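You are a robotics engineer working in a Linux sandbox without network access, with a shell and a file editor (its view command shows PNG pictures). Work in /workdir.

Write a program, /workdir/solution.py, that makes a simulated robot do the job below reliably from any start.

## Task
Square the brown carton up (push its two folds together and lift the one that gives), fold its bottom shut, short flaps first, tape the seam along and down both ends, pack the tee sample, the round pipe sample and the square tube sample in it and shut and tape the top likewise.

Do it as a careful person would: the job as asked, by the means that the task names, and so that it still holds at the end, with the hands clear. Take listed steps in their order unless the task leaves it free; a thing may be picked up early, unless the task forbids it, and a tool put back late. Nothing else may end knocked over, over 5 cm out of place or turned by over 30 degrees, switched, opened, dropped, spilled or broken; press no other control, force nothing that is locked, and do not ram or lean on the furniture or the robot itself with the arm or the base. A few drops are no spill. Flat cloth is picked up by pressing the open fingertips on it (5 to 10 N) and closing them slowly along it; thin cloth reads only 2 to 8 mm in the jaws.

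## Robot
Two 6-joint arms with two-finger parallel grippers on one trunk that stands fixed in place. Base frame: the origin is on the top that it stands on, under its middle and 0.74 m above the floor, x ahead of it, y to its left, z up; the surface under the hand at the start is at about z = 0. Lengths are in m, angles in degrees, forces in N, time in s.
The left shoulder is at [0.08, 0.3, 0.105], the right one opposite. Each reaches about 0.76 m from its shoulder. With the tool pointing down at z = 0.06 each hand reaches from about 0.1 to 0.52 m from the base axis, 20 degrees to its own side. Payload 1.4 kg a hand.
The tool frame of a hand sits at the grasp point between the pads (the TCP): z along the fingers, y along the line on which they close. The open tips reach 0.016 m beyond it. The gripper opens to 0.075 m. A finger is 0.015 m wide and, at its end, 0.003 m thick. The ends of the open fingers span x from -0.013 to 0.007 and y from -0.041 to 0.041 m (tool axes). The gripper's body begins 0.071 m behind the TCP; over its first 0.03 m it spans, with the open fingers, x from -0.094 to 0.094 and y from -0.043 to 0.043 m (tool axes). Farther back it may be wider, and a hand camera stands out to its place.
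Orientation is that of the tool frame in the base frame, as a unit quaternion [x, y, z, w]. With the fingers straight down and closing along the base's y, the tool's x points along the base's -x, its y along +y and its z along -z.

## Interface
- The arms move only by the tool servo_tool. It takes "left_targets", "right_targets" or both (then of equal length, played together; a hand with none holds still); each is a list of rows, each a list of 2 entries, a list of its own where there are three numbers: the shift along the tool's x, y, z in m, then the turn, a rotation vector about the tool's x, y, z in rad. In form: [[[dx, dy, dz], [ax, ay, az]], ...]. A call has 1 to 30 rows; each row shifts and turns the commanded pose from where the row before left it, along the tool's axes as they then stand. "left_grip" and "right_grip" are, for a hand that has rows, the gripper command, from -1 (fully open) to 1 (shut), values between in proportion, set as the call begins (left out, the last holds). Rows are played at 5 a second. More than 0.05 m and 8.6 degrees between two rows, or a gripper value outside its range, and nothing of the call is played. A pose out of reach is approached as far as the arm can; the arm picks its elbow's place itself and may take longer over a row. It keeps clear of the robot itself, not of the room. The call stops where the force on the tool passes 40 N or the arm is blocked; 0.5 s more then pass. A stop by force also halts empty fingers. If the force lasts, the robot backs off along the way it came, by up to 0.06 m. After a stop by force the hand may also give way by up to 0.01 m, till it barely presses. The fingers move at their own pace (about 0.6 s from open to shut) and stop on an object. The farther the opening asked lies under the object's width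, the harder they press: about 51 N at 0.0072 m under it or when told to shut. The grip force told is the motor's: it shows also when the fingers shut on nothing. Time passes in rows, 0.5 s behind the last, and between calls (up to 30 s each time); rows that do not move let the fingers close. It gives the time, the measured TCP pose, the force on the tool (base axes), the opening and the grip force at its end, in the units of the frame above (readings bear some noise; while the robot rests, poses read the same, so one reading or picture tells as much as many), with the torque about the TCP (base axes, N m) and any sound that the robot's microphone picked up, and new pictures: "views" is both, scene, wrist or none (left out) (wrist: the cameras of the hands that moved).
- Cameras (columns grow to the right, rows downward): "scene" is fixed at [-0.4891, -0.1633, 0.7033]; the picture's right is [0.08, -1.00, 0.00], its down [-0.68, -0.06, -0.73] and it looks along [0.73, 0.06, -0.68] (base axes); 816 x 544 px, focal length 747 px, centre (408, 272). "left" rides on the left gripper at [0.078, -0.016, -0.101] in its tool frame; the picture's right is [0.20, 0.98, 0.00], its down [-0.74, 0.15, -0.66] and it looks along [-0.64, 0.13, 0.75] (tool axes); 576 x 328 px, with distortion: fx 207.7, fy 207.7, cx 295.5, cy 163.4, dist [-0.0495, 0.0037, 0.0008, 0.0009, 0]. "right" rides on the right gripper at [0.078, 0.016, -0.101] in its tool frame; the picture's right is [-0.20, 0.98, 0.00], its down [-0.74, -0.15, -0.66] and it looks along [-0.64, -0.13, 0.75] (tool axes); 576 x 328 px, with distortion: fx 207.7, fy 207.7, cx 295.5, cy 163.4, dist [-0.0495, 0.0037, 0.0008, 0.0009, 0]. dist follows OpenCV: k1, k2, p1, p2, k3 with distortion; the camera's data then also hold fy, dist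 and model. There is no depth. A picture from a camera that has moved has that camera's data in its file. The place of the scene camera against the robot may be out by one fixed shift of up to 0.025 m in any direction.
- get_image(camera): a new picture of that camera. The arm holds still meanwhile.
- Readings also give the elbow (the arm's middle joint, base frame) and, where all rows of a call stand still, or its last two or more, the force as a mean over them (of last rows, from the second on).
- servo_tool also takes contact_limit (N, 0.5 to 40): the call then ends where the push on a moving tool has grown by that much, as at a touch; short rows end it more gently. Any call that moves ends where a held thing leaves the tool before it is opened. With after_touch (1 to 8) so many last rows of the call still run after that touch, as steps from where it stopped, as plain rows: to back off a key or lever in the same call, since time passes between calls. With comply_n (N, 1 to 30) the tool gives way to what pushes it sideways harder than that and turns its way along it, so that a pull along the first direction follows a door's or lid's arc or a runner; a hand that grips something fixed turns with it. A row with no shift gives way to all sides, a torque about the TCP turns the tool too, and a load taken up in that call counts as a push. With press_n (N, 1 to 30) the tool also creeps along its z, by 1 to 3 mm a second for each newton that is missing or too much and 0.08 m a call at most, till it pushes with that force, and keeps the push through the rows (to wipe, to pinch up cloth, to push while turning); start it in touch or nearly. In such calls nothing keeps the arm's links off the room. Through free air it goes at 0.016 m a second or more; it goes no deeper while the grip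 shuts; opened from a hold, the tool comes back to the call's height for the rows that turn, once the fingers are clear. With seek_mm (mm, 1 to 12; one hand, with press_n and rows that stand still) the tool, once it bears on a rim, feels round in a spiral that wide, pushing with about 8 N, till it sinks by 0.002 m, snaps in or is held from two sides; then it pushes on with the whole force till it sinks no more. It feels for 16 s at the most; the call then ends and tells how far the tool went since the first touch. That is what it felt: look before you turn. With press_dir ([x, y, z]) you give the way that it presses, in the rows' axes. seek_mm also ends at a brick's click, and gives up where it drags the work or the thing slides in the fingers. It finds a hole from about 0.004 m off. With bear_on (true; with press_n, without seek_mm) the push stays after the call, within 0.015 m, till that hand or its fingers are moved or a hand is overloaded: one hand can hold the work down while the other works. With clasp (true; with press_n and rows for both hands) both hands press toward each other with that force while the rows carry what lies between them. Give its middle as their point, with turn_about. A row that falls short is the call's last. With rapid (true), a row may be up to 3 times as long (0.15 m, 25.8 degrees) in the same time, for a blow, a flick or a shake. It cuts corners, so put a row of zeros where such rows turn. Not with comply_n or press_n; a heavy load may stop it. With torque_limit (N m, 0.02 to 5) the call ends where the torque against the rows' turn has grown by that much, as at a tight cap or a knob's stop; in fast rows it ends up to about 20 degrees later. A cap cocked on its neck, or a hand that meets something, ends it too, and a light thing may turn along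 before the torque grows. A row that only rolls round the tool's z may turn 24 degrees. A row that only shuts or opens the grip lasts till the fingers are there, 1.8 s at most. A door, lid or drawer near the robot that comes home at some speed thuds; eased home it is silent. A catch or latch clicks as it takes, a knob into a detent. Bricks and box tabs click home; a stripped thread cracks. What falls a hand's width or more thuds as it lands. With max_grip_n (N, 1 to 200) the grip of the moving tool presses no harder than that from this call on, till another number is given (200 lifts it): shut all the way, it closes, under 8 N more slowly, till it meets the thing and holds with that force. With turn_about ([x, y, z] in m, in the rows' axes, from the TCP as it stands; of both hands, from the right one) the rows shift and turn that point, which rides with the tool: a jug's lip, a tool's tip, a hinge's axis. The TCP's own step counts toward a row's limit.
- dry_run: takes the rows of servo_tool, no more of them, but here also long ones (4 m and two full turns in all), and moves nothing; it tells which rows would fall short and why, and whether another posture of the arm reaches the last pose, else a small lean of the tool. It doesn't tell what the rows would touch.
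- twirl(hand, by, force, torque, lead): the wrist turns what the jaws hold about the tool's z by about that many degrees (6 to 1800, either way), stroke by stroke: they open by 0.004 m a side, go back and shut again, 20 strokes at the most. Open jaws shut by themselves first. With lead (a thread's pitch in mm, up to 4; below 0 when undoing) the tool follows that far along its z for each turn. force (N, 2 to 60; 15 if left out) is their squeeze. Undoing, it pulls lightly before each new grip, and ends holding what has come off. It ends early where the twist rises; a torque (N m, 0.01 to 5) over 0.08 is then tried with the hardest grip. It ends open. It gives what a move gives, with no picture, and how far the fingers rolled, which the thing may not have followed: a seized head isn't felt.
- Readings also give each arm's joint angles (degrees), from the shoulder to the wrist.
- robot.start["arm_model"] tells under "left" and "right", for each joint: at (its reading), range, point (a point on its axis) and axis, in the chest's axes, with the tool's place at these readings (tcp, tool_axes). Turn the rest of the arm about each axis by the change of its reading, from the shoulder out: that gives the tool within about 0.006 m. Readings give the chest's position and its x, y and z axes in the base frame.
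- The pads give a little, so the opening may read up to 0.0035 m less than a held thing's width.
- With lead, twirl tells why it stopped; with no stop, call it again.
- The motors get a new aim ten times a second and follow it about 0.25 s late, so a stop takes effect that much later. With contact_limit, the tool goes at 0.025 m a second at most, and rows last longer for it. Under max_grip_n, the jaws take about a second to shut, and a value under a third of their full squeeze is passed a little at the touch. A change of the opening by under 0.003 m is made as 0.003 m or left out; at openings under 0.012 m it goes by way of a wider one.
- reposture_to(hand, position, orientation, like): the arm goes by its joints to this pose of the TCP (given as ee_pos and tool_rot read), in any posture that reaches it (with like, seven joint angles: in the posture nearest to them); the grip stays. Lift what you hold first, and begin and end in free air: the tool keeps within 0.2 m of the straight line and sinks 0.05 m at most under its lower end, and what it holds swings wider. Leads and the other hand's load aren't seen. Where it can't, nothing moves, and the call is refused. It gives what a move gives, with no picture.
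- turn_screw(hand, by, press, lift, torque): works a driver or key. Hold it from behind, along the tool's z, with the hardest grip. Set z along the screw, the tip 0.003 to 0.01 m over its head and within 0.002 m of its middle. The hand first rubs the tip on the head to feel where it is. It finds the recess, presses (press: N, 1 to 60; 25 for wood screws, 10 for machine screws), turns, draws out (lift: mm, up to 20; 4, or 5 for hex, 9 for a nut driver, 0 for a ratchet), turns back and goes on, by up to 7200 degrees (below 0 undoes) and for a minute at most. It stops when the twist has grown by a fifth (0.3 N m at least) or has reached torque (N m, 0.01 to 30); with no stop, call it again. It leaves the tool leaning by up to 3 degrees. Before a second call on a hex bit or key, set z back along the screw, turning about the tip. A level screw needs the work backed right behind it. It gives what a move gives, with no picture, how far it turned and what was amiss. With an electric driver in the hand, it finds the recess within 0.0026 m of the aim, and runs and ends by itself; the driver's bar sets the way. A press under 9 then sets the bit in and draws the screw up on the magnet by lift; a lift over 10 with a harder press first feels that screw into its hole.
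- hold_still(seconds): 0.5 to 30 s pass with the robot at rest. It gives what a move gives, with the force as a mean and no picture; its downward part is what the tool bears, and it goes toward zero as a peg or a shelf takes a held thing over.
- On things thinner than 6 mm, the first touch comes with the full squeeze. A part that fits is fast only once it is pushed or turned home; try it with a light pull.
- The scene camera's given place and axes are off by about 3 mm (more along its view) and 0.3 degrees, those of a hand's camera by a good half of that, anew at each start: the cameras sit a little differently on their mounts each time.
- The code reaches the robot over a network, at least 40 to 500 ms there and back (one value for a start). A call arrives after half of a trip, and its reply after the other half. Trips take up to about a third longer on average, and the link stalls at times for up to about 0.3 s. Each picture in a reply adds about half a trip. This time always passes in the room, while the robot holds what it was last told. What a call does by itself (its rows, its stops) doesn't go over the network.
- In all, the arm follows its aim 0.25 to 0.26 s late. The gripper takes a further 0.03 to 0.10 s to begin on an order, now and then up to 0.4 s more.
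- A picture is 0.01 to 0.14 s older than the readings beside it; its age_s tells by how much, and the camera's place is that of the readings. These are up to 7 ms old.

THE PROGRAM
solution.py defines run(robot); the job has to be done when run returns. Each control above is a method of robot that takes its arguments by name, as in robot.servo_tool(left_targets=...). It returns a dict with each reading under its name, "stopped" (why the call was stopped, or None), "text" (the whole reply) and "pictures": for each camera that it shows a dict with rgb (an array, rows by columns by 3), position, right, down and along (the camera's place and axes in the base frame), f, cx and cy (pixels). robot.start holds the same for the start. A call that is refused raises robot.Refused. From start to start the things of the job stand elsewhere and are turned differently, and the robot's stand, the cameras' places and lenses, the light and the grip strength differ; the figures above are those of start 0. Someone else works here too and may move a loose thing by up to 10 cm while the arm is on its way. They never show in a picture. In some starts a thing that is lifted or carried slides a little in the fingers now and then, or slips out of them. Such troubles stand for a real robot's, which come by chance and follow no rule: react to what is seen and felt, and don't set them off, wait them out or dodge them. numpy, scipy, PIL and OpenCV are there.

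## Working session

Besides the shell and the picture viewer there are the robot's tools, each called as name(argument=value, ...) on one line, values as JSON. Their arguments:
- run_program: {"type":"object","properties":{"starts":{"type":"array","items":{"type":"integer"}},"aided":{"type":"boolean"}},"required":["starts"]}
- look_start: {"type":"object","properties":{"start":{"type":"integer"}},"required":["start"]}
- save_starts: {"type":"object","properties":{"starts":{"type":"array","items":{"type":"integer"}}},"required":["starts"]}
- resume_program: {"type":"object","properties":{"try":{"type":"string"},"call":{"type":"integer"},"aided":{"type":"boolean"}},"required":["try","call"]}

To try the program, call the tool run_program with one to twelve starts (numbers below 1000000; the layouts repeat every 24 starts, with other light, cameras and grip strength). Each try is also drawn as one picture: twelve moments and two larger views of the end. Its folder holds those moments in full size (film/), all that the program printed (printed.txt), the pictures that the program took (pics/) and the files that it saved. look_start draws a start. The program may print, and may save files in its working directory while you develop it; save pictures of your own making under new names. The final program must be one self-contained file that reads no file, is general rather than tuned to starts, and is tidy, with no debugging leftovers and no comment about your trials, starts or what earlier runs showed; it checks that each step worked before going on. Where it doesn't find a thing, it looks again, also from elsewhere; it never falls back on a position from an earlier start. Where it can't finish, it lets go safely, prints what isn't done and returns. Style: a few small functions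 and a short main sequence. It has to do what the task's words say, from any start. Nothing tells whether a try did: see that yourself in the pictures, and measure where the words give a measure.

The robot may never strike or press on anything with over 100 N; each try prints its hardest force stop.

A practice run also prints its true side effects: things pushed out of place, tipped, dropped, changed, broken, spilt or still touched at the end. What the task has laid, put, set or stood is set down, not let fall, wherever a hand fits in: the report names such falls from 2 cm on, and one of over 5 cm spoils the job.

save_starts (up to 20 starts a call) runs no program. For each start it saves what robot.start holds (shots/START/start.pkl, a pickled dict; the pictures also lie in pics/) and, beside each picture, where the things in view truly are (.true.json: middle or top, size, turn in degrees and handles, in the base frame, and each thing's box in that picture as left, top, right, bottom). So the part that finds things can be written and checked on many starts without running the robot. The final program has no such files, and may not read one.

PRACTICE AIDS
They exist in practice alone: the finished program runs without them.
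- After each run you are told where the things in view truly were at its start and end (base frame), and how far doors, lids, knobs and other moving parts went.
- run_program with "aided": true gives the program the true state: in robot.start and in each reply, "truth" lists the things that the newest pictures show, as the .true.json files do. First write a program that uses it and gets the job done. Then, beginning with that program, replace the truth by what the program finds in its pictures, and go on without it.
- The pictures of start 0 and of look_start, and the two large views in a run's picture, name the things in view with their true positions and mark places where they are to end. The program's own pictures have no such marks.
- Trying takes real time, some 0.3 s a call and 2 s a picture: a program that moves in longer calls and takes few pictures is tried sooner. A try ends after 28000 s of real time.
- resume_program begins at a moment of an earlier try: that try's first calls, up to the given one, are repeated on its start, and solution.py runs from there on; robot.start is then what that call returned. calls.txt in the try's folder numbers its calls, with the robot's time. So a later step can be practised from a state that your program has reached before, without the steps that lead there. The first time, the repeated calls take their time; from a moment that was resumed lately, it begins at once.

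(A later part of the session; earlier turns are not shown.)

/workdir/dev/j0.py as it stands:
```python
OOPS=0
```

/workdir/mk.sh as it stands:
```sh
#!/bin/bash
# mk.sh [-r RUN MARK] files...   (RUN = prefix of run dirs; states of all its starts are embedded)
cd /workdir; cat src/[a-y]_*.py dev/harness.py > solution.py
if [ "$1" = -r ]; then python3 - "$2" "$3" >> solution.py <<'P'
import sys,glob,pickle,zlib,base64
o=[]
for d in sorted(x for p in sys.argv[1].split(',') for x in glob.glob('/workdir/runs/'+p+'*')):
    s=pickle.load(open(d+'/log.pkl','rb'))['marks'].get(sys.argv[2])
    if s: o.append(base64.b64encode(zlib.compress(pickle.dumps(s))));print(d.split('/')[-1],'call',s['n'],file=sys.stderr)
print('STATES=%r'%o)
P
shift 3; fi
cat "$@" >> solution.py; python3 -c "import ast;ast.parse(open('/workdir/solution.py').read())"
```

```bash
cd /workdir && cat dev/harness.py
```

```text
# ---- development harness (not part of the final program)
import pickle,time,base64,zlib,traceback
np.set_printoptions(precision=4,suppress=True,linewidth=200)
def I(v): return '('+','.join(str(int(round(x))) for x in v)+')'
MM=V(1000,1000,1)
def pack_(o):
    if isinstance(o,Thing): return ('THING',type(o).__name__,{k:pack_(v) for k,v in o.__dict__.items() if k not in('shapes',)})
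    if isinstance(o,dict): return {k:pack_(v) for k,v in o.items()}
    if isinstance(o,list): return [pack_(v) for v in o]
    if isinstance(o,tuple) and o and isinstance(o[0],Thing): return [pack_(v) for v in o]
    return o
def unpack(o):
    if isinstance(o,tuple) and len(o)==3 and isinstance(o[0],str) and o[0]=='THING': t=globals()[o[1]].__new__(globals()[o[1]]);t.__dict__.update(unpack(o[2]));return t
    if isinstance(o,dict): return {k:unpack(v) for k,v in o.items()}
    if isinstance(o,list): return [unpack(v) for v in o]
    return o
class Dev(Job):
    done=0
    @property
    def last(s): return LAST
    def oops(s,e):
        print('TROUBLE',f'#{s.n}',e,[f'{f.name}:{f.lineno}' for f in traceback.extract_tb(e.__traceback__)][1:-1]);s._oops=getattr(s,'_oops',0)+1
        if s._oops>OOPS: raise KeyError('enough')
    def __init__(s,robot,state=None):
        Job.__init__(s,robot);s.n=0;s.truth={};s._log=[];s._views=[];s._marks={}
        if state: state.pop('r',0);state.pop('seen',0);s.__dict__.update(unpack(state));BASE.update({h:BUILT[h]+s.fix[SLOT[h]+6:][:3] for h in BASE})
        if s.held: s.held=(s.samples.get(s.held[0].name,s.gun),s.held[1])
        s.note(s.now)
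    def note(s,r):
        if 'truth' not in r and 'time' not in r: return
        s._seen={t['name']:t for t in r.get('truth',[]) or []};s.truth.update(s._seen)
    def snap(s):
        d=pack_({k:v for k,v in s.__dict__.items() if k not in('robot','now') and not k.startswith('_')})
        d['seen']=s._seen;d['r']={k:v for k,v in s.now.items() if k not in('pictures','truth','text')};return pickle.loads(pickle.dumps(d))
    def mark(s,name): s._marks[name]=s.snap();print(f'== {name} @{s.n} t{s.now["time"]:.0f}',carton_state(s))
    def call(s,control,**a):
        r=Job.call(s,control,**a);s.n+=1;s.note(r)
        msg=[l for l in r.get('text','').split('\n') if 'out of reach' in l or 'stopped' in l or 'sound' in l or ('heard' in l and 'rip' not in l and 'snap' not in l)]
        if control=='dry_run' and ('short by' in r['text'] or not hasattr(s,'_dry')): s._dry=1;print('   dry',r['text'][:200].replace('\n',' '));msg=0
        if msg: print(f'   >>#{s.n}',[l[:40]+'..'+l[-110:] if len(l)>160 else l for l in msg])
        s._log.append(pickle.loads(pickle.dumps(dict(n=s.n,seen=s._seen,r={k:v for k,v in s.now.items() if k not in('pictures','truth','text')},goal=s.goal,fix=s.fix,push=s.push))));return r
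    def view(s,name,picture):
        v=Job.view(s,name,picture);v.n=s.n
        if SAVE: s._views.append((s.n,name,dict(picture,rgb=cv2.imencode('.png',picture['rgb'])[1]),dict(s.snap(),bare=0,inland=0)))
        return v
    def play(s,paths,grips=(),**o):
        for h,p in paths.items():
            q,m=ik(h,p)
            if m.min()<0: print('! reach',h,I(q[m.argmin()]),round(m.min(),1),int(m.argmin()),len(p))
            keep=s.load[h];s.load[h]=keep[:0];c=s.room(h,q,skip=[k for k in s.solids if k not in('leaflet','wall')]+['arm'],tips=.05).min();s.load[h]=keep
            if c<-.005: print(f'! room #{s.n}',h,round(c,3))
        Job.play(s,paths,grips)
    def force(s,h): return np.array(s.now.get(h+'_mean force',s.now[h+'_wrist_force']))
    def say(s,tag,*hs):
        print(f'#{s.n} {tag}',*[f'|{h[0]} p{I(s.pose(h)[:3,3]*1000)} e{I((s.pose(h)-s.goal[h])[:3,3]*1000)} a{I(deg(rotvec(s.pose(h)[:3,:3]@s.goal[h][:3,:3].T)))} F{I(s.force(h))} g{s.gap(h)*1000:.0f}' for h in hs],carton_state(s))
    def gunsay(s,Q,a,roller):
        o='';t=s._seen.get('red tape gun');M=cpose(s) if s._seen and 'MOCK' not in globals() else None
        if t and M is not None:
            n=M[:3,2]*np.sign(M[:3,2]@Q[:3,1]);c,h=[(V(*p)-M[:3,3])@n for p in(t['centre'],t['handles'][0])];o=f'Y{(c+1.57*(c-h))*1000:.0f} lean{deg((h-c)/.092):.0f} d{I(Q[:3,:3].T@(t["centre"]-xf(s.pose(R)@s.held[1],Z*.029))*1000)} C{I(xf(inv(Q),M[:3,3])[:2]*1000)}{wrap(yaw_of(M)-yaw_of(Q),180):.0f}'
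        snd=[l for l in s.now.get('text','').split('\n') if l.startswith('heard')]
        print(f'#{s.n}',I(V(*a)*(1000,1000,1,1,1)),'ro',I(xf(inv(Q)@s.pose(R),roller)*1000),'F',I(Q[:3,:3].T@s.force(R)),o,*[l[7:] for l in snd])
SAVE=True;LAST=99;OOPS=5
def part(b,n): return b._seen.get(('brown carton '+n).strip())
def W(b):
    for k in('left','right','back'):
        t=part(b,k+' wall')
        if t: return 180-t['now'] if k=='back' else t['now']
    return 90
def cpose(b):
    """true pose of the carton: origin mid of the walls, x to the right wall, y to the top, z to the back wall"""
    w=rad(W(b));s=V(np.cos(w),0,np.sin(w));n=V(s[2],0,-s[0])
    Q={'left wall':(V(-.11,0,0)-n*.002,n),'right wall':(V(.11,0,0)+n*.002,-n),'back wall':(s*.075+V(0,0,.002),V(0,0,-1)),'':(-s*.075-V(0,0,.002),V(0,0,1))};P={k:v[0] for k,v in Q.items()}
    for w,(p,n) in Q.items():
        w=w.split(' ')[0] or 'front'
        for e,k in(('top',1),('bottom',-1)):
            t=part(b,f'{w} {e} flap')
            if t: a=rad(t['now']);P[f'{w} {e} flap']=p+n*.0375*np.sin(a)+V(0,k*((.0465 if w in('left','right') else .0505)+.0375*np.cos(a)),0)
    K=[k for k in P if part(b,k)]
    if len(K)<3: return None
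    A=np.array([P[k] for k in K],float);B=np.array([part(b,k)['centre'] for k in K])
    r=Rotation.align_vectors(B-B.mean(0),A-A.mean(0))[0].as_matrix();return T(B.mean(0)-r@A.mean(0),r)
def carton_state(b):
    if 'MOCK' in globals() or not b._seen: return ''
    g=lambda n:(f"{part(b,n)['now']:.0f}" if part(b,n) else '?');o=f'W{W(b):.1f}'
    for e in('bottom','top'):
        f='/'.join(g(f'{w} {e} flap') for w in('left','right','front','back'))
        if f.strip('-0?/'): o+=' '+e[0].upper()+f
    M=cpose(b)
    if M is not None: o+=f" C{I(M[:3,3]*1000)}{I(Rotation.from_matrix(M[:3,:3]).as_euler('ZYX',degrees=True))}"
    return o
def true_x(b,t):
    if t.name=='carton':
        M=cpose(b)
        if M is None: return None
        w=W(b) if (M[2,2]>.7 or M[2,1]>.7) else 180-W(b)
        p=M[:3,3]-(0 if t.height else M[:3,0]*.075*np.cos(rad(w)));return V(*p[:2],yaw_of(M),w)
    k=[v for n,v in b._seen.items() if t.name in n and not t.name=='carton']
    return V(*k[0]['centre'][:2],k[0].get('yaw',0)) if k else None
_find=find
def find(b,ts,views,*a,**k):
    t0=time.time();ok=t=_find(b,ts,views,*a,**k)
    if not ok: print(f'#{b.n} NOT FOUND {ts[0].name} {len(views)}v');return ok
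    x=true_x(b,t)
    if VERB: print(f'#{b.n} find {t.name} {len(views)}v {t.share:.2f} {I(t.x*np.r_[MM,[1]*(len(t.x)-3)]) if t.name=="carton" else I(t.x*MM)}',f'g{ts.index(t)}'*(len(ts)>1),'' if x is None else f'err {I((t.x[:2]-x[:2])*1000)}{I(wrap(t.x[2:len(x)]-x[2:],180))}')
    return ok
VERB=True
def run(robot):
    st=None
    if 'STATES' in globals():
        S=[pickle.loads(zlib.decompress(base64.b64decode(x))) for x in STATES];st=min(S,key=lambda s:abs(s['r']['time']-robot.start['time'])+norm(np.subtract(s['r']['right_ee_pos'],robot.start['right_ee_pos'])))
    b=Dev(robot,st)
    try: job(b)
    except Trouble as e: print('TROUBLE',e,[f'{f.name}:{f.lineno}' for f in traceback.extract_tb(e.__traceback__)][1:-1])
    except Exception as e: print('ENOUGH' if 'enough' in str(e) else traceback.format_exc())
    b.mark('end');pickle.dump({'log':b._log,'views':b._views,'marks':b._marks},open('log.pkl','wb'));print('\n'+' '*2500)
_identify=identify
def identify(b,p,views):
    _identify(b,p,views);print('#ID',I(p*1000),[(k[:3],round(float(t.share),2),I(t.x*MM)) for k,t in b.samples.items()])
```

```bash
cd /workdir && echo "OOPS=2" > dev/j0.py; ./mk.sh dev/j0.py; cat src/a_geo.py src/c_bot.py
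```

```text
"""Square a flat carton up, shut and tape its bottom, pack three samples, shut and tape its top."""
from contextlib import suppress
from copy import copy

import cv2
import numpy as np
from scipy.linalg import block_diag
from scipy.spatial import ConvexHull
from scipy.spatial.transform import Rotation

rad, deg, norm = np.radians, np.degrees, np.linalg.norm


class Trouble(Exception):
    """A step did not work."""


class Blocked(Trouble):
    """A hand cannot get where it should; nothing has moved."""


# ---------------------------------------------------------------- geometry (m, degrees, 4x4 poses)

def V(*a):
    return np.stack(np.broadcast_arrays(*a), -1).astype(float)


def unit(v):
    return np.asarray(v, float) / norm(v)


def wrap(a, period=360):
    return (a + period / 2) % period - period / 2


def turn(axis, angle):
    i, j = (axis + 1) % 3, (axis + 2) % 3
    M = np.zeros(np.shape(angle) + (3, 3))
    M[..., axis, axis] = 1
    M[..., i, i] = M[..., j, j] = np.cos(rad(angle))
    M[..., j, i] = np.sin(rad(angle))
    M[..., i, j] = -M[..., j, i]
    return M


def rx(a):
    return turn(0, a)


def ry(a):
    return turn(1, a)


def rz(a):
    return turn(2, a)


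def rot(v):
    return Rotation.from_rotvec(v).as_matrix()


def rotvec(M):
    return Rotation.from_matrix(M).as_rotvec()


def T(p=(0, 0, 0), axes=np.eye(3)):
    M = np.zeros(np.broadcast_shapes(np.shape(p)[:-1], np.shape(axes)[:-2]) + (4, 4))
    M[..., :3, :3], M[..., :3, 3], M[..., 3, 3] = axes, p, 1
    return M


def inv(M):
    return np.linalg.inv(M)


def xf(M, P):
    """Points P, given in the frame (or frames) M, in the outer frame."""
    P = np.asarray(P, float)
    return P @ np.swapaxes(M[..., :3, :3], -1, -2) + (M[..., None, :3, 3] if P.ndim > 1 else M[..., :3, 3])


def shift(M, d):
    return T(d) @ M


def frame(z, x):
    z = unit(z)
    x = unit(np.asarray(x, float) - z * (z @ np.asarray(x, float)))
    return np.stack([x, np.cross(z, x), z], 1)


def flat(x, y, yaw, z=0):
    return T(V(x, y, z), rz(yaw))


def yaw_of(M):
    return deg(np.arctan2(M[1, 0], M[0, 0]))


def lerp(A, B, t):
    return T(A[:3, 3] + (B[:3, 3] - A[:3, 3]) * t, A[:3, :3] @ rot(rotvec(A[:3, :3].T @ B[:3, :3]) * t))


def dist(A, B):
    return norm(A[:3, 3] - B[:3, 3]), deg(norm(rotvec(A[:3, :3].T @ B[:3, :3])))


def line(A, B, step=.03, angle=7):
    d, a = dist(A, B)
    n = max(1, int(np.ceil(max(d / step, a / angle))))
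    return [lerp(A, B, (i + 1) / n) for i in range(n)]


def to_segment(P, A, B):
    d = (B - A)[..., None, :]
    P = P - A[..., None, :]
    t = np.clip((P * d).sum(-1) / (d * d).sum(-1), 0, 1)
    return norm(P - t[..., None] * d, axis=-1)


def solid(M, normals, offsets):
    """A convex obstacle: its outward normals and their offsets."""
    N = np.asarray(normals, float) @ M[:3, :3].T
    return N, np.asarray(offsets, float) + N @ M[:3, 3]


def box(M, lo, hi):
    return solid(M, np.vstack([np.eye(3), -np.eye(3)]), np.r_[hi, -np.asarray(lo)])


def outside(P, radii, solids):
    """How far the balls P stay outside the solids."""
    gaps = [((P @ N.T - d).max(-1) - radii).min(-1) for N, d in solids]
    return np.min(gaps + [np.ones(P.shape[:-2])], 0)


def grid(*axes):
    return np.array(np.meshgrid(*axes), float).reshape(len(axes), -1).T


def optimise(score, middle, span, step, count):
    """The numbers within the span around the middle for which score(*numbers) is highest."""
    rng = np.random.default_rng(0)
    tries = middle + np.vstack([0 * span, rng.uniform(-1, 1, (count, len(span))) * span])
    for size in (.8, .55, .35, .2, .1, 0):
        best = tries[np.argsort(-score(*tries.T))[:30]]
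        tries = np.vstack([best, np.repeat(best, 12, 0) + rng.normal(size=(12 * len(best), len(span))) * step * size])
        tries = np.clip(tries, middle - span, middle + span)
    return tries[0]


def choose(room, usual, span, enough=.025):
    """Numbers near the usual ones for which room(*numbers) is enough, or else as large as can be."""
    usual, span = V(*usual), V(*span)
    return optimise(lambda *x: np.minimum(room(*x), enough) - .008 * norm((V(*x) - usual) / span, axis=-1),
                    usual, span, span / 3, 800)


# ---------------------------------------------------------------- the arms

L, R = 'left', 'right'
OTHER = {L: R, R: L}
BUILT = {L: V(.06, .3, .105), R: V(.06, -.3, .105)}
BASE = dict(BUILT)                              # where the arms stand by the latest pictures
LO = {L: V(-173, -88, 2, -88, -88, -118), R: V(-148, -88, 2, -88, -88, -118)}
HI = {L: V(148, 118, 175, 88, 88, 118), R: V(173, 118, 175, 88, 88, 118)}
UPPER, FORE, BEND, LINK = .264, np.hypot(.245, .06), deg(np.arctan2(.06, .245)), .074
FLANGE, REACH = ry(90), V(.044, 0, .1663)
SLACK = V(.42, .45, .9, .95, .75, .85)          # how far friction leaves each joint behind its aim
STIFF = V(80, 80, 80, 10, 10, 10)               # N m per rad
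BIAS = V(3, 3, 3, 12, 12, 6)                    # the most by which a joint's aim is corrected
END = V(.002, 0, .016)                          # the end of the shut fingers
TIP = T(-END)
X, Y, Z = np.eye(3)


def pointing(head, pitch, roll=0):
    """Axes of a tool that points toward head and down by pitch; unrolled, its camera is underneath."""
    return rz(head) @ ry(pitch) @ rx(roll) @ FLANGE


def tip(S, p, *angles):
    """The tool pose that has the fingers' end at p, pointing so, in the frame S."""
    return S @ T(p, pointing(*angles)) @ TIP


def chain(h, q):
    """Tool pose and shoulder, elbow and the two wrist points, for one or many sets of joint angles."""
    q1, q2, q3, q4, q5, q6 = np.moveaxis(q, -1, 0)
    A = rz(q1)
    B = A @ ry(q2 + q3 + q4 - 90)
    s = BASE[h] + A[..., 0] * .02
    e = s + (A @ ry(q2))[..., 2] * UPPER
    w = e + (A @ ry(q2 + q3 - BEND))[..., 2] * FORE
    c = w + B[..., 0] * LINK
    axes = B @ rz(-q5) @ rx(q6) @ FLANGE
    return T(c + axes @ REACH, axes), s, e, w, c


def fk(h, q):
    return chain(h, np.asarray(q, float))[0]


def ik(h, M):
    """Joint angles for one or many tool poses, and how far they stay within the limits."""
    M = np.asarray(M)
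    c = M[..., :3, 3] - M[..., :3, :3] @ REACH - BASE[h]
    q1 = deg(np.arctan2(c[..., 1], c[..., 0]))
    A = rz(-q1) @ M[..., :3, :3] @ FLANGE.T
    q5 = -deg(np.arcsin(np.clip(A[..., 1, 0], -1, 1)))
    pitch = wrap(deg(np.arctan2(-A[..., 2, 0], A[..., 0, 0])) - 60) + 60
    A = rz(q5) @ ry(-pitch) @ A
    radius = np.hypot(c[..., 0], c[..., 1])
    out = radius - .02 - LINK * np.cos(rad(pitch))
    up = c[..., 2] + LINK * np.sin(rad(pitch))
    span = np.hypot(out, up)
    g = np.arccos(np.clip((span ** 2 - UPPER ** 2 - FORE ** 2) / (2 * UPPER * FORE), -1, 1))
    q2 = deg(np.arctan2(out, up) - np.arctan2(FORE * np.sin(g), UPPER + FORE * np.cos(g)))
    q3 = deg(g) + BEND
    q = np.stack([q1, q2, q3, pitch + 90 - q2 - q3, q5, deg(np.arctan2(A[..., 2, 1], A[..., 1, 1]))], -1)
    return q, np.min([np.minimum(q - LO[h], HI[h] - q).min(-1), (UPPER + FORE - span) * 1000, (radius - .05) * 400], 0)


def jacobian(h, q):
    M, s, e, w, c = chain(h, q)
    side = rz(q[..., 0])[..., 1]
    axes, points = (np.stack(np.broadcast_arrays(*rows), -1) for rows in (
        (Z, side, side, side, np.cross(side, c - w) / LINK, M[..., :3, 2]), (BASE[h], s, e, w, c, c)))
    return np.concatenate([np.cross(axes, M[..., :3, 3:] - points, axis=-2), axes], -2)


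def lead(h, q, force, at=END):
    """By how much the joints must be aimed beyond q to exert the force at this point of the tool."""
    force, arm = np.broadcast_arrays(force, fk(h, q)[..., :3, :3] @ at)
    wrench = np.concatenate([force, np.cross(arm, force)], -1)
    return deg((wrench[..., None] * jacobian(h, q)).sum(-2) / STIFF)


def joint_line(h, a, b):
    """Tool poses along a straight line of the joints."""
    probe = fk(h, np.linspace(a, b, 21))
    n = 20 * max(max(d / .04, t / 7.5) for d, t in map(dist, probe, probe[1:]))
    return list(fk(h, np.linspace(a, b, int(n) + 3))[1:])


def hand_balls(h, gap):
    """Centres and radii of balls that fill the hand, the two fingertips first."""
    g, k = gap / 2, .016 if h == R else -.016
    half = [(0, g, .004, .011), (-.018, g + .005, -.04, .026), (-.06, .025, -.074, .035)]
    return np.array([(x, y * side, z, r) for x, y, z, r in half for side in (1, -1)]
                    + [(.08, k, -.11, .024), (.03, 0, -.1, .02), (-.044, 0, -.14, .04)])


def skim(h, axes, normal):
    """By how many degrees the shut hand stands off a face with this normal that its fingertips touch."""
    k = .016 if h == R else -.016
    corners = np.vstack([grid([.007, -.06], [-.027, .027], [-.052]), grid([-.094], [-.043, .043], [-.065]),
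                         grid([.1], [k - .022, k + .022], [-.1])]) - END
    return deg(np.arcsin(((corners / norm(corners, axis=1)[:, None]) @ np.swapaxes(axes, -1, -2) @ normal).min(-1)))


def arm_balls(h, q, hand):
    """Centres and radii of balls that fill the hand (first) and the arm, with shoulder and elbow."""
    M, s, e, w, c = chain(h, q)
    links = [c, w] + [e + (w - e) * t for t in np.arange(0, 1, .17)] + [s + (e - s) * t for t in (.2, .45, .7)]
    P = np.concatenate([xf(M, hand[:, :3]), np.stack(links, -2)], -2)
    return P, np.r_[hand[:, 3], .042, .042, [.035] * 9], s, e


def stand():
    """Ends and radii of the camera post and of the feet of the arms."""
    return {'foot': (0 * Z, .055 * Z, .048), 'pole': (.1 * Z, V(-.195, 0, .6), .035),
            **{h: (p - .105 * Z, p - .015 * Z, .065) for h, p in BASE.items()}}


def off_stand(P, radii):
    return {k: to_segment(P, a, b) - r - radii for k, (a, b, r) in stand().items()}


# ---------------------------------------------------------------- moving

NOTHING = np.zeros((0, 4))


def jaws(gap):
    return 1 - gap / .0375


class Bot:
    """Moves the two soft arms, allowing for their friction, their misreadings and the forces that they are to exert."""

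    def __init__(self, robot):
        self.robot, self.now = robot, robot.start
        BASE.update(BUILT)
        self.fix, self.tints, ties = 0 * DOUBT, {}, np.diag(DOUBT)
        for h in BASE:                                   # the misreadings cancel where the hands begin
            i = SLOT[h]
            ties[i + 6:i + 9, i:i + 6] = -jacobian(h, self.read_joints(h))[:3] * rad(DOUBT[i:i + 6])
        self.doubt = ties @ ties.T
        self.sent = {h: self.reading(h) for h in BASE}   # as commanded
        self.goal = {h: self.pose(h) for h in BASE}      # as meant
        self.side = {h: np.zeros(6) for h in BASE}       # which way each joint went last
        self.bias = {h: np.zeros(6) for h in BASE}
        self.push = {h: [] for h in BASE}                # (force, its point in the tool frame)
        self.load = dict.fromkeys(BASE, NOTHING)         # balls that fill what the hand holds
        self.solids = {}

    def call(self, control, **args):
        try:
            reply = getattr(self.robot, control)(**args)
        except self.robot.Refused as why:
            raise Trouble(f'refused: {why}')
        if control not in ('get_image', 'dry_run'):
            self.now = reply
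        return reply

    def reading(self, h):
        return T(self.now[h + '_ee_pos'], Rotation.from_quat(self.now[h + '_tool_rot']).as_matrix())

    def offsets(self, h):
        return self.fix[SLOT[h]:][:6]

    def read_joints(self, h):
        return ik(h, shift(self.reading(h), BASE[h] - BUILT[h]))[0]

    def joints(self, h):
        return self.read_joints(h) + self.offsets(h)

    def pose(self, h):
        return fk(h, self.joints(h))

    def gap(self, h):
        return self.now[h + '_finger_gap']

    def view(self, name, picture):
        self.tints[name] = max(self.tints.get(name, (-1, 1)), white_balance(picture), key=lambda tint: tint[0])
        arm = (self.reading(name), self.read_joints(name)) if name in BASE else ()
        view = View(name, picture, self.tints[name][1], *arm)
        view.pose = view.camera(self.fix)
        balls = [[(*p, r + .006) for p in np.linspace(a, b, 16)] for a, b, r in stand().values()]
        balls.append([(-.2, 0, .64, .09)])
        for h in BASE:
            P, r, _, _ = self.balls(h, self.joints(h))
            balls.append(np.c_[P, r + .012][np.r_[9:len(r) - 11, -9:0] if h == name else slice(None)])
        view.mask(np.vstack(balls), self.gap(name) if name in BASE else 0)
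        return view

    def look(self, *cameras):
        return [self.view(c, self.call('get_image', camera=c)['pictures'][c]) for c in cameras or SLOT]

    def align(self, views):
        for view in views:
            view.pose = view.camera(self.fix)

    def correct(self, fix, doubt):
        """Takes over a better guess at the misreadings."""
        for h in BASE:
            q = ik(h, self.goal[h])[0] + fix[SLOT[h]:][:6] - self.offsets(h)
            BASE[h] = BUILT[h] + fix[SLOT[h] + 6:][:3]
            self.goal[h] = fk(h, q)
        self.fix, self.doubt = fix, doubt + np.diag(DOUBT ** 2) * .001

    def leads(self, h, path):
        """Joint angles along the path, and how far beyond them to aim against friction and for the hand's push."""
        joints, margin = ik(h, [self.goal[h]] + path)
        if margin[1:].min() < -2:
            raise Blocked(f'the {h} hand cannot reach there')
        sides = [self.side[h]]
        for step in np.diff(joints, axis=0):
            sides.append(np.clip(sides[-1] + step / .2, -1, 1))
        self.side[h], q = sides[-1], joints[1:]
        return q, SLACK * sides[1:] + self.bias[h] + sum(lead(h, q, *push) for push in self.push[h])

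    def rows(self, aims):
        """The arguments that take the hands through these poses."""
        return {h + '_targets': [[D[:3, 3].tolist(), rotvec(D[:3, :3]).tolist()]
                                 for D in inv([self.sent[h], *poses[:-1]]) @ poses] for h, poses in aims.items()}

    def aims(self, paths):
        """What to command for the paths, leading them by less where the robot would not allow it."""
        plan = {h: self.leads(h, path) for h, path in paths.items()}
        roomy = min(self.own_room(h, q + ahead).min() for h, (q, ahead) in plan.items()) > .015
        for share in (1, .85, .7, .5, .3):
            aims = {h: shift(fk(h, np.clip(q + ahead * share - self.offsets(h), LO[h], HI[h])), BUILT[h] - BASE[h])
                    for h, (q, ahead) in plan.items()}
            some = {h: poses[::-1 - len(poses) // 30][::-1] for h, poses in aims.items()}
            if roomy or 'short by' not in self.call('dry_run', **self.rows(some))['text']:
                return aims
        raise Blocked('the arms would meet the robot')

    def play(self, paths, grips=()):
        """Plays a list of poses for one hand or both."""
        n = max(map(len, paths.values()))
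        aims = self.aims({h: list(p) + [p[-1]] * (n - len(p)) for h, p in paths.items()})
        poses = {h: [self.sent[h]] for h in paths}
        for i in range(n):
            k = max(len(line(poses[h][-1], aims[h][i], .048, 8.3)) for h in paths)
            for h, done in poses.items():
                done += [lerp(done[-1], aims[h][i], (j + 1) / k) for j in range(k)]
        self.goal.update({h: path[-1] for h, path in paths.items()})
        for i in range(1, len(poses[h]), 30):
            part = {h: poses[h][i:i + 30] for h in paths}
            reply = self.call('servo_tool', **self.rows(part), **{h + '_grip': g for h, g in dict(grips).items()})
            self.sent.update({h: part[h][-1] for h in paths})
            if reply['stopped'] or 'approached as far' in reply['text']:
                for h in paths:
                    self.resume(h)
                raise Trouble(f"a move was stopped: {reply['stopped']}")

    def resume(self, h):
        """Starts afresh from where the hand is, after a call that ended early."""
        self.relax(h)
        self.sent[h], self.goal[h] = self.reading(h), self.pose(h)
        self.call('reposture_to', hand=h, position=self.now[h + '_ee_pos'], orientation=self.now[h + '_tool_rot'])

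    def move(self, h, goal, step=.03, wait=0, grip=None):
        self.play({h: line(self.goal[h], goal, step) + [goal] * wait}, {} if grip is None else {h: grip})

    def moves(self, goals, step=.03):
        self.play({h: line(self.goal[h], goal, step) for h, goal in goals.items()})

    def nudge(self, h, d, step=.03):
        self.move(h, shift(self.goal[h], d), step)

    def hold(self, rows=3):
        """Both hands stay, with whatever push they have been given."""
        self.play({h: [self.goal[h]] * rows for h in BASE})

    def grip(self, h, value):
        self.move(h, self.goal[h], wait=3, grip=value)

    def press(self, h, force, at=END):
        self.push[h] = [(force, at)]
        self.move(h, self.goal[h], wait=2)

    def lag(self, h):
        return ik(h, self.goal[h])[0] - self.joints(h)

    def settle(self, *hands):
        """Takes out what is left between the goals and the readings."""
        for _ in range(3):
            hands = [h for h in hands if (V(*dist(self.pose(h), self.goal[h])) > (.0012, 1)).any()]
            for h in hands:
                off = abs(self.lag(h)) > .12
                self.side[h][off] = np.sign(self.lag(h)[off])
                self.bias[h][off] += .8 * self.lag(h)[off]
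            if hands:
                self.play({h: [self.goal[h]] for h in hands})

    def follow(self, paths, within=.005, tries=4):
        """Plays the paths against some load, and pushes on till these hands have got to their ends."""
        rest = {h: [self.goal[h]] for h in BASE if self.push[h]}
        for _ in range(tries):
            self.play({**rest, **paths})
            for h in paths:
                self.bias[h] = np.clip(self.bias[h] + .7 * self.lag(h), -BIAS, BIAS)
            if all(dist(self.pose(h), self.goal[h])[0] < within for h in paths):
                return True
            paths = {h: [self.goal[h]] for h in paths}
        return False

    def relax(self, *hands):
        for h in hands:
            self.push[h], self.bias[h] = [], np.zeros(6)

    def touch(self, h, goal, early=.008, far=.02):
        """Creeps to the goal and on until something holds the hand back; gives the pose there."""
        way = unit(goal[:3, 3] - self.goal[h][:3, 3])
        self.move(h, shift(goal, -way * early), .008)
        least = np.inf
        for _ in range(int((early + far) / .004) + 1):
            lag = (self.goal[h] - self.pose(h))[:3, 3] @ way
            least = min(least, lag)
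            if lag - least > .005:
                break
            self.nudge(h, way * .004, .002)
        return self.pose(h)

    def balls(self, h, q, gap=None):
        return arm_balls(h, q, np.vstack([hand_balls(h, self.gap(h) if gap is None else gap), self.load[h]]))

    def obstacles(self, skip=()):
        return [part for name, parts in self.solids.items() if name not in skip for part in parts]

    def apart(self, h, q, others, gap=None):
        """How far the arm stays from the other one at any of these poses of its hand."""
        P, r, _, _ = self.balls(h, q, gap)
        Q, t, _, _ = self.balls(OTHER[h], ik(OTHER[h], others)[0], gap)
        return (norm(P[..., None, None, :] - Q, axis=-1) - r[:, None, None] - t).min((-1, -2, -3)) - .015

    def own_room(self, h, q, gap=None, alone=False):
        """How far the arm stays from the robot itself at one or many sets of joint angles."""
        P, r, s, e = self.balls(h, q, gap)
        fixed = off_stand(P, r)
        own = np.minimum(fixed.pop(h), to_segment(P, s, e) - .039 - r)[..., :-11]
        gaps = [g.min(-1) for g in fixed.values()] + [own.min(-1) - .005]
        return np.min(gaps if alone else gaps + [self.apart(h, q, [self.goal[OTHER[h]]], gap)], 0)

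    def room(self, h, q, skip=(), gap=None, more=(), tips=0):
        """How much room the arm has all round; tips is added to that of the fingertips and under what they hold."""
        P, r, _, _ = self.balls(h, q, gap)
        r[:2] -= tips
        things = outside(P, r, self.obstacles(skip) + list(more))
        r[9:-11] -= 2 * tips
        return np.min([self.own_room(h, q, gap, 'arm' in skip), things, (P[..., 2] - r).min(-1) + .008], 0)

    def fit(self, h, poses, skip=(), gap=0, more=(), force=None):
        """How well the arm fits at all of these tool poses, also while it exerts the force: above 0 where it does."""
        q, margin = ik(h, np.stack(np.broadcast_arrays(*poses), -3))
        gaps = [(margin - 3) / 400, self.room(h, q, skip, gap, more, .03)]
        if force is not None:
            q = q + lead(h, q, force[..., None, :])
            gaps += [self.own_room(h, q, gap, True) + .01, (np.minimum(q - LO[h], HI[h] - q).min(-1) + 3) / 400]
        return np.min(gaps, 0).min(-1)

    def route(self, h, a, z, gap):
        """Joint angles to pass on a free way from a to z."""
        ends = [(self.room(h, q, gap=gap), fk(h, q)[:3, 3]) for q in (a, z)]

        def free(u, v, need):
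            q = np.linspace(u, v, 30)
            M, _, _, _, c = chain(h, q)
            for room, p in ends:
                need = np.minimum(need, room - .003 + .2 * norm(M[..., :3, 3] - p, axis=-1))
            outward = ((c - BASE[h]) * rz(q[..., 0])[..., 0]).sum(-1)
            return ((self.room(h, q, gap=gap) > need) & (outward > .045) & (q[..., 2] > min(21, a[2], z[2]) - 1)).all(0)

        if free(a, z, .03):
            return [z]
        rng, weight = np.random.default_rng(0), V(1.5, 1.5, 1, .6, .5, .4)
        for need, spread in ((.035, .8), (.03, 1.3), (.022, 1), (.015, 1.5), (.008, 1), (.002, .6)):
            via = a + (z - a) * rng.choice([0, .3, .5, .7, 1], (1500, 1))
            via += (rng.normal(size=via.shape) * 22 + V(0, -12, -6, 0, 0, 0)) * spread * rng.uniform(.2, 1, (1500, 1))
            via = np.clip(via, LO[h] + 8, HI[h] - 8)
            via = via[self.room(h, via, gap=gap) > need][:250]
            first, last = via[free(via * 0 + a, via, need)], via[free(via, via * 0 + z, need)]
            u, v = np.repeat(first, len(last), 0), np.tile(last, (len(first), 1))
            cost = sum(norm(d * weight, axis=-1) for d in (u - a, v - u, z - v))
            for batch in np.array_split(np.argsort(cost)[:600], 6) if len(cost) > 5 else ():
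                good = batch[free(u[batch], v[batch], need)]
                if len(good):
                    return [u[good[0]], v[good[0]], z]
        raise Blocked(f'no free way for the {h} hand')

    def travel(self, h, goal, gap=None):
        """Goes to the goal by a way that keeps clear of everything known."""
        a, (z, margin) = ik(h, self.goal[h])[0], ik(h, goal)
        if margin < 0:
            raise Blocked(f'the {h} hand cannot reach there')
        way = [a] + self.route(h, a, z, gap)
        self.bias[h] *= 0
        path = [M for u, v in zip(way, way[1:]) for M in joint_line(h, u, v)] + [goal]
        if gap is None or abs(gap - self.gap(h)) < .003:
            return self.play({h: path})
        self.play({h: path[:3]})
        self.play({h: path[2:]}, {h: jaws(gap)})

    def peer(self, h, target, way, distance=.3, roll=0):
        """Brings the hand's camera to look at the target, about along the way."""
        k = .016 if h == R else -.016

        def pose(head, pitch, roll, d, aside):
            A = pointing(head, pitch, roll)
            ray = (A @ rx(aside)) @ unit((-.45, -k * 8, .88))
            return T(target - ray * d[..., None] - A @ V(.078, k, -.101), A), ray

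        def room(*x):
            M, ray = pose(*x)
            q = ik(h, M)[0]
            compact = np.minimum(q[:, 2] - 35, 150 - q[:, 2]) / 400
            return np.minimum(self.fit(h, [M], gap=None), compact).clip(max=.04) + .07 * (ray @ unit(way) - 1)

        head = deg(np.arctan2(*(target - BASE[h])[1::-1]))
        x = choose(room, (head, 60, roll, distance, 0), (120, 70, 120, .08, 32), .04)
        self.travel(h, pose(*x)[0], None if len(self.load[h]) else 0)
```

run_program(starts=[12,0,1,10], aided=true)

```text
start 12: the program ran to its end; ended at 286 s after 153 calls; force stops 0; side effects: lab tape gun is still touched; lab tape gun does not stay where it was left; picture: runs/085_start12/film.png
truly, at the start (base frame, m): tee sample middle [0.763, -0.298, 0.018], turned 95.0 degrees; brown carton inside top [0.145, -0.155, 0.079], turned -72.0 degrees; round pipe sample middle [0.749, -0.124, 0.019], turned 77.0 degrees; square tube sample middle [0.68, -0.454, 0.015], turned -110.0 degrees; brown carton back top flap middle [0.318, -0.257, 0.011], turned to 0.0 degrees (shut 90.0, open 0.0); brown carton back wall middle [0.233, -0.284, 0.011], turned to 178.0 degrees (shut 90.0, open 0.0); red tape gun middle [0.471, -0.48, 0.029], turned 50.0 degrees; leaflet middle [0.466, 0.017, 0.133], turned -43.0 degrees; brown carton front top flap middle [0.273, -0.114, 0.002], turned to 0.0 degrees (shut 90.0, open 0.0); brown carton back bottom flap middle [0.149, -0.311, 0.011], turned to 0.0 degrees (shut 90.0, open 0.0); brown carton left top flap middle [0.258, -0.082, 0.008], turned to 0.0 degrees (shut 90.0, open 0.0); brown carton left wall middle [0.177, -0.108, 0.008], turned to 2.0 degrees (shut 90.0, open 0.0); brown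 carton front bottom flap middle [0.103, -0.168, 0.002], turned to 0.0 degrees (shut 90.0, open 0.0); brown carton left bottom flap middle [0.096, -0.133, 0.008], turned to 0.0 degrees (shut 90.0, open 0.0)
truly, at the end (base frame, m): tee sample middle [0.763, -0.298, 0.018], turned 95.0 degrees; brown carton inside top [0.145, -0.155, 0.079], turned -72.0 degrees; round pipe sample middle [0.749, -0.124, 0.019], turned 77.0 degrees; square tube sample middle [0.649, -0.447, 0.015], turned -89.0 degrees; red tape gun middle [0.685, -0.481, 0.191], turned -32.0 degrees; insulating tape middle [0.767, -0.548, 0.01], turned -51.0 degrees; brown carton left wall middle [0.177, -0.108, 0.008], turned to 2.0 degrees (shut 90.0, open 0.0); brown carton left top flap middle [0.258, -0.082, 0.008], turned to 0.0 degrees (shut 90.0, open 0.0); brown carton left bottom flap middle [0.096, -0.133, 0.008], turned to 0.0 degrees (shut 90.0, open 0.0); leaflet middle [0.449, 0.115, 0.133], turned -47.0 degrees; brown carton front top flap middle [0.273, -0.114, 0.002], turned to 0.0 degrees (shut 90.0, open 0.0); brown carton front bottom flap middle [0.103, -0.168, 0.002], turned to 0.0 degrees (shut 90.0, open 0.0)
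truly, parts that move: brown carton back top flap turns from 90 (shut) to 0 (open) degrees: 0 at the start, 0 to 0 on the way, 0 at the end; brown carton back wall turns from 90 (shut) to 0 (open) degrees: 178 at the start, 178 to 178 on the way, 178 at the end; brown carton front top flap turns from 90 (shut) to 0 (open) degrees: 0 at the start, 0 to 0 on the way, 0 at the end; brown carton back bottom flap turns from 90 (shut) to 0 (open) degrees: 0 at the start, 0 to 0 on the way, 0 at the end; brown carton left top flap turns from 90 (shut) to 0 (open) degrees: 0 at the start, 0 to 0 on the way, 0 at the end; brown carton left wall turns from 90 (shut) to 0 (open) degrees: 2 at the start, 2 to 2 on the way, 2 at the end; brown carton front bottom flap turns from 90 (shut) to 0 (open) degrees: 0 at the start, 0 to 0 on the way, 0 at the end; brown carton left bottom flap turns from 90 (shut) to 0 (open) degrees: 0 at the start, 0 to 0 on the way, 0 at the end

start 0: the program ran to its end; ended at 470 s after 295 calls; force stops 0; side effects: lab carton left is still touched; lab carton right is still touched; picture: runs/085_start0/film.png
truly, at the start (base frame, m): brown carton middle [0.103, -0.145, 0.002], turned -45.0 degrees; tee sample middle [0.693, -0.204, 0.018], turned -148.0 degrees; brown carton inside top [0.071, -0.176, 0.079], turned -45.0 degrees; round pipe sample middle [0.582, -0.17, 0.019], turned -133.0 degrees; square tube sample middle [0.753, -0.38, 0.015], turned 40.0 degrees; red tape gun middle [0.401, -0.41, 0.029], turned 50.0 degrees; brown carton back top flap middle [0.271, -0.188, 0.011], turned to 0.0 degrees (shut 90.0, open 0.0); brown carton back wall middle [0.209, -0.251, 0.011], turned to 178.0 degrees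 (shut 90.0, open 0.0); brown carton back bottom flap middle [0.146, -0.314, 0.011], turned to 0.0 degrees (shut 90.0, open 0.0); leaflet middle [0.404, 0.04, 0.133], turned -44.0 degrees; brown carton front top flap middle [0.165, -0.082, 0.002], turned to 0.0 degrees (shut 90.0, open 0.0); insulating tape middle [0.697, -0.477, 0.01], turned -51.0 degrees; brown carton left top flap middle [0.138, -0.06, 0.008], turned to 0.0 degrees (shut 90.0, open 0.0); brown carton left wall middle [0.078, -0.12, 0.008], turned to 2.0 degrees (shut 90.0, open 0.0); brown carton front bottom flap middle [0.04, -0.208, 0.002], turned to 0.0 degrees (shut 90.0, open 0.0); brown carton left bottom flap middle [0.018, -0.18, 0.008], turned to 0.0 degrees (shut 90.0, open 0.0)
truly, at the end (base frame, m): brown carton middle [0.216, -0.129, 0.002], turned -57.0 degrees; tee sample middle [0.693, -0.204, 0.018], turned -148.0 degrees; round pipe sample middle [0.582, -0.17, 0.019], turned -133.0 degrees; square tube sample middle [0.73, -0.362, 0.015], turned 70.0 degrees; brown carton right wall middle [0.292, -0.246, 0.073], turned to 68.5 degrees (shut 90.0, open 0.0); brown carton left wall middle [0.171, -0.058, 0.074], turned to 68.5 degrees (shut 90.0, open 0.0); brown carton right bottom flap middle [0.22, -0.292, 0.073], turned to -0.0 degrees (shut 90.0, open 0.0); brown carton right top flap middle [0.363, -0.2, 0.073], turned to 0.0 degrees (shut 90.0, open 0.0); brown carton left top flap middle [0.243, -0.013, 0.074], turned to 1.3 degrees (shut 90.0, open 0.0); brown carton left bottom flap middle [0.099, -0.104, 0.074], turned to 0.0 degrees (shut 90.0, open 0.0); brown carton back wall middle [0.246, -0.175, 0.145], turned to 111.5 degrees (shut 90.0, open 0.0); brown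 carton front top flap middle [0.291, -0.081, 0.002], turned to 0.1 degrees (shut 90.0, open 0.0); brown carton back bottom flap middle [0.171, -0.223, 0.145], turned to 0.0 degrees (shut 90.0, open 0.0); brown carton front bottom flap middle [0.142, -0.177, 0.002], turned to 0.0 degrees (shut 90.0, open 0.0); brown carton back top flap middle [0.321, -0.127, 0.145], turned to 0.0 degrees (shut 90.0, open 0.0); leaflet middle [0.404, 0.04, 0.133], turned -44.0 degrees
truly, parts that move: brown carton back top flap turns from 90 (shut) to 0 (open) degrees: 0 at the start, 0 to 0 on the way, 0 at the end; brown carton back wall turns from 90 (shut) to 0 (open) degrees: 178 at the start, 45 to 178 on the way, 111.5 at the end; brown carton back bottom flap turns from 90 (shut) to 0 (open) degrees: 0 at the start, 0 to 0 on the way, 0 at the end; brown carton front top flap turns from 90 (shut) to 0 (open) degrees: 0 at the start, 0 to 0.1 on the way, 0.1 at the end; brown carton left top flap turns from 90 (shut) to 0 (open) degrees: 0 at the start, 0 to 1.5 on the way, 1.3 at the end; brown carton left wall turns from 90 (shut) to 0 (open) degrees: 2 at the start, 2 to 135 on the way, 68.5 at the end; brown carton front bottom flap turns from 90 (shut) to 0 (open) degrees: 0 at the start, 0 to 0.1 on the way, 0 at the end; brown carton left bottom flap turns from 90 (shut) to 0 (open) degrees: 0 at the start, 0 to 0 on the way, 0 at the end

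start 1: the program ran to its end; ended at 225 s after 124 calls; force stops 0; side effects: lab tape gun is still touched; picture: runs/085_start1/film.png
truly, at the start (base frame, m): brown carton middle [0.096, -0.172, 0.002], turned -45.0 degrees; tee sample middle [0.486, -0.305, 0.018], turned 126.0 degrees; brown carton inside top [0.064, -0.203, 0.079], turned -45.0 degrees; round pipe sample middle [0.355, -0.142, 0.019], turned 141.0 degrees; square tube sample middle [0.765, -0.46, 0.015], turned -106.0 degrees; brown carton right bottom flap middle [0.165, -0.363, 0.004], turned to -0.0 degrees (shut 90.0, open 0.0); brown carton back bottom flap middle [0.137, -0.341, 0.011], turned to 0.0 degrees (shut 90.0, open 0.0); red tape gun middle [0.471, -0.551, 0.029], turned 50.0 degrees; brown carton right wall middle [0.225, -0.304, 0.004], turned to 2.0 degrees (shut 90.0, open 0.0); leaflet middle [0.499, -0.042, 0.133], turned -54.0 degrees; brown carton back wall middle [0.201, -0.278, 0.011], turned to 178.0 degrees (shut 90.0, open 0.0); brown carton left top flap middle [0.132, -0.087, 0.008], turned to 0.0 degrees (shut 90.0, open 0.0); brown carton front top flap middle [0.159, -0.109, 0.002], turned to 0.0 degrees (shut 90.0, open 0.0); brown carton right top flap middle [0.286, -0.244, 0.004], turned to -0.0 degrees (shut 90.0, open 0.0); brown carton back top flap middle [0.264, -0.216, 0.011], turned to 0.0 degrees (shut 90.0, open 0.0); brown carton front bottom flap middle [0.032, -0.234, 0.002], turned to 0.0 degrees (shut 90.0, open 0.0)
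truly, at the end (base frame, m): brown carton middle [0.096, -0.172, 0.002], turned -45.0 degrees; tee sample middle [0.486, -0.305, 0.018], turned 126.0 degrees; brown carton inside top [0.064, -0.203, 0.079], turned -45.0 degrees; round pipe sample middle [0.355, -0.142, 0.019], turned 141.0 degrees; square tube sample middle [0.765, -0.46, 0.015], turned -106.0 degrees; red tape gun middle [0.446, -0.539, 0.084], turned 24.0 degrees; brown carton right bottom flap middle [0.165, -0.363, 0.004], turned to -0.0 degrees (shut 90.0, open 0.0); brown carton right wall middle [0.225, -0.304, 0.004], turned to 2.0 degrees (shut 90.0, open 0.0); brown carton back bottom flap middle [0.137, -0.341, 0.011], turned to 0.0 degrees (shut 90.0, open 0.0); brown carton right top flap middle [0.286, -0.244, 0.004], turned to -0.0 degrees (shut 90.0, open 0.0); brown carton back wall middle [0.201, -0.278, 0.011], turned to 178.0 degrees (shut 90.0, open 0.0); brown carton left top flap middle [0.132, -0.087, 0.008], turned to 0.0 degrees (shut 90.0, open 0.0); insulating tape middle [0.767, -0.619, 0.01], turned -51.0 degrees; brown carton front top flap middle [0.159, -0.109, 0.002], turned to 0.0 degrees (shut 90.0, open 0.0); brown carton back top flap middle [0.264, -0.216, 0.011], turned to 0.0 degrees (shut 90.0, open 0.0); brown carton left wall middle [0.071, -0.146, 0.008], turned to 2.0 degrees (shut 90.0, open 0.0)
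truly, parts that move: brown carton right bottom flap turns from 90 (shut) to 0 (open) degrees: -0 at the start, -0 to -0 on the way, -0 at the end; brown carton back bottom flap turns from 90 (shut) to 0 (open) degrees: 0 at the start, 0 to 0 on the way, 0 at the end; brown carton right wall turns from 90 (shut) to 0 (open) degrees: 2 at the start, 2 to 2 on the way, 2 at the end; brown carton back wall turns from 90 (shut) to 0 (open) degrees: 178 at the start, 178 to 178 on the way, 178 at the end; brown carton left top flap turns from 90 (shut) to 0 (open) degrees: 0 at the start, 0 to 0 on the way, 0 at the end; brown carton front top flap turns from 90 (shut) to 0 (open) degrees: 0 at the start, 0 to 0 on the way, 0 at the end; brown carton right top flap turns from 90 (shut) to 0 (open) degrees: -0 at the start, -0 to -0 on the way, -0 at the end; brown carton back top flap turns from 90 (shut) to 0 (open) degrees: 0 at the start, 0 to 0 on the way, 0 at the end

start 10: the program ran to its end; ended at 3634 s after 2391 calls; force stops 0; side effects: none; picture: runs/085_start10/film.png
truly, at the start (base frame, m): brown carton middle [0.205, -0.009, 0.002], turned -107.0 degrees; tee sample middle [0.463, -0.565, 0.018], turned 131.0 degrees; brown carton inside top [0.162, 0.004, 0.079], turned -107.0 degrees; round pipe sample middle [0.307, -0.202, 0.019], turned -15.0 degrees; square tube sample middle [0.308, -0.67, 0.015], turned -78.0 degrees; red tape gun middle [0.144, -0.523, 0.029], turned 5.0 degrees; insulating tape middle [0.305, -0.78, 0.01], turned -96.0 degrees; brown carton left top flap middle [0.296, 0.0, 0.008], turned to 0.0 degrees (shut 90.0, open 0.0); brown carton left wall middle [0.215, 0.025, 0.008], turned to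 2.0 degrees (shut 90.0, open 0.0); brown carton right top flap middle [0.233, -0.211, 0.004], turned to -0.0 degrees (shut 90.0, open 0.0); brown carton front top flap middle [0.29, -0.035, 0.002], turned to 0.0 degrees (shut 90.0, open 0.0); brown carton right wall middle [0.151, -0.186, 0.004], turned to 2.0 degrees (shut 90.0, open 0.0); brown carton left bottom flap middle [0.134, 0.049, 0.008], turned to 0.0 degrees (shut 90.0, open 0.0); brown carton back top flap middle [0.246, -0.178, 0.011], turned to 0.0 degrees (shut 90.0, open 0.0); brown carton back wall middle [0.161, -0.153, 0.011], turned to 178.0 degrees (shut 90.0, open 0.0); brown carton front bottom flap middle [0.12, 0.017, 0.002], turned to 0.0 degrees (shut 90.0, open 0.0)
truly, at the end (base frame, m): brown carton middle [0.266, -0.26, 0.127], turned -49.0 degrees; tee sample middle [0.463, -0.565, 0.018], turned 131.0 degrees; brown carton inside top [0.324, -0.21, 0.171], turned -49.0 degrees; square tube sample middle [0.308, -0.67, 0.015], turned -78.0 degrees; brown carton right bottom flap middle [0.376, -0.267, 0.17], turned to 94.8 degrees (shut 90.0, open 0.0); brown carton right wall middle [0.4, -0.296, 0.127], turned to 87.7 degrees (shut 90.0, open 0.0); brown carton back bottom flap middle [0.357, -0.189, 0.177], turned to 90.4 degrees (shut 90.0, open 0.0); brown carton front bottom flap middle [0.295, -0.235, 0.177], turned to 90.3 degrees (shut 90.0, open 0.0); brown carton back wall middle [0.386, -0.164, 0.127], turned to 92.3 degrees (shut 90.0, open 0.0); brown carton right top flap middle [0.4, -0.296, 0.042], turned to 0.0 degrees (shut 90.0, open 0.0); brown carton left bottom flap middle [0.277, -0.157, 0.17], turned to 94.2 degrees (shut 90.0, open 0.0); brown carton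 back top flap middle [0.386, -0.164, 0.038], turned to 0.4 degrees (shut 90.0, open 0.0); brown carton front top flap middle [0.267, -0.26, 0.038], turned to 0.4 degrees (shut 90.0, open 0.0); brown carton left wall middle [0.253, -0.127, 0.127], turned to 87.7 degrees (shut 90.0, open 0.0); brown carton left top flap middle [0.253, -0.127, 0.042], turned to 0.3 degrees (shut 90.0, open 0.0); leaflet middle [0.451, 0.057, 0.133], turned -64.0 degrees
truly, parts that move: brown carton left top flap turns from 90 (shut) to 0 (open) degrees: 0 at the start, 0 to 9 on the way, 0.3 at the end; brown carton left wall turns from 90 (shut) to 0 (open) degrees: 2 at the start, 2 to 135 on the way, 87.7 at the end; brown carton right top flap turns from 90 (shut) to 0 (open) degrees: -0 at the start, -0 to -0 on the way, 0 at the end; brown carton front top flap turns from 90 (shut) to 0 (open) degrees: 0 at the start, -3.8 to 5.2 on the way, 0.4 at the end; brown carton right wall turns from 90 (shut) to 0 (open) degrees: 2 at the start, 2 to 135 on the way, 87.7 at the end; brown carton left bottom flap turns from 90 (shut) to 0 (open) degrees: 0 at the start, 0 to 156.9 on the way, 94.2 at the end; brown carton back top flap turns from 90 (shut) to 0 (open) degrees: 0 at the start, 0 to 6.5 on the way, 0.4 at the end; brown carton back wall turns from 90 (shut) to 0 (open) degrees: 178 at the start, 45 to 178 on the way, 92.3 at the end
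```

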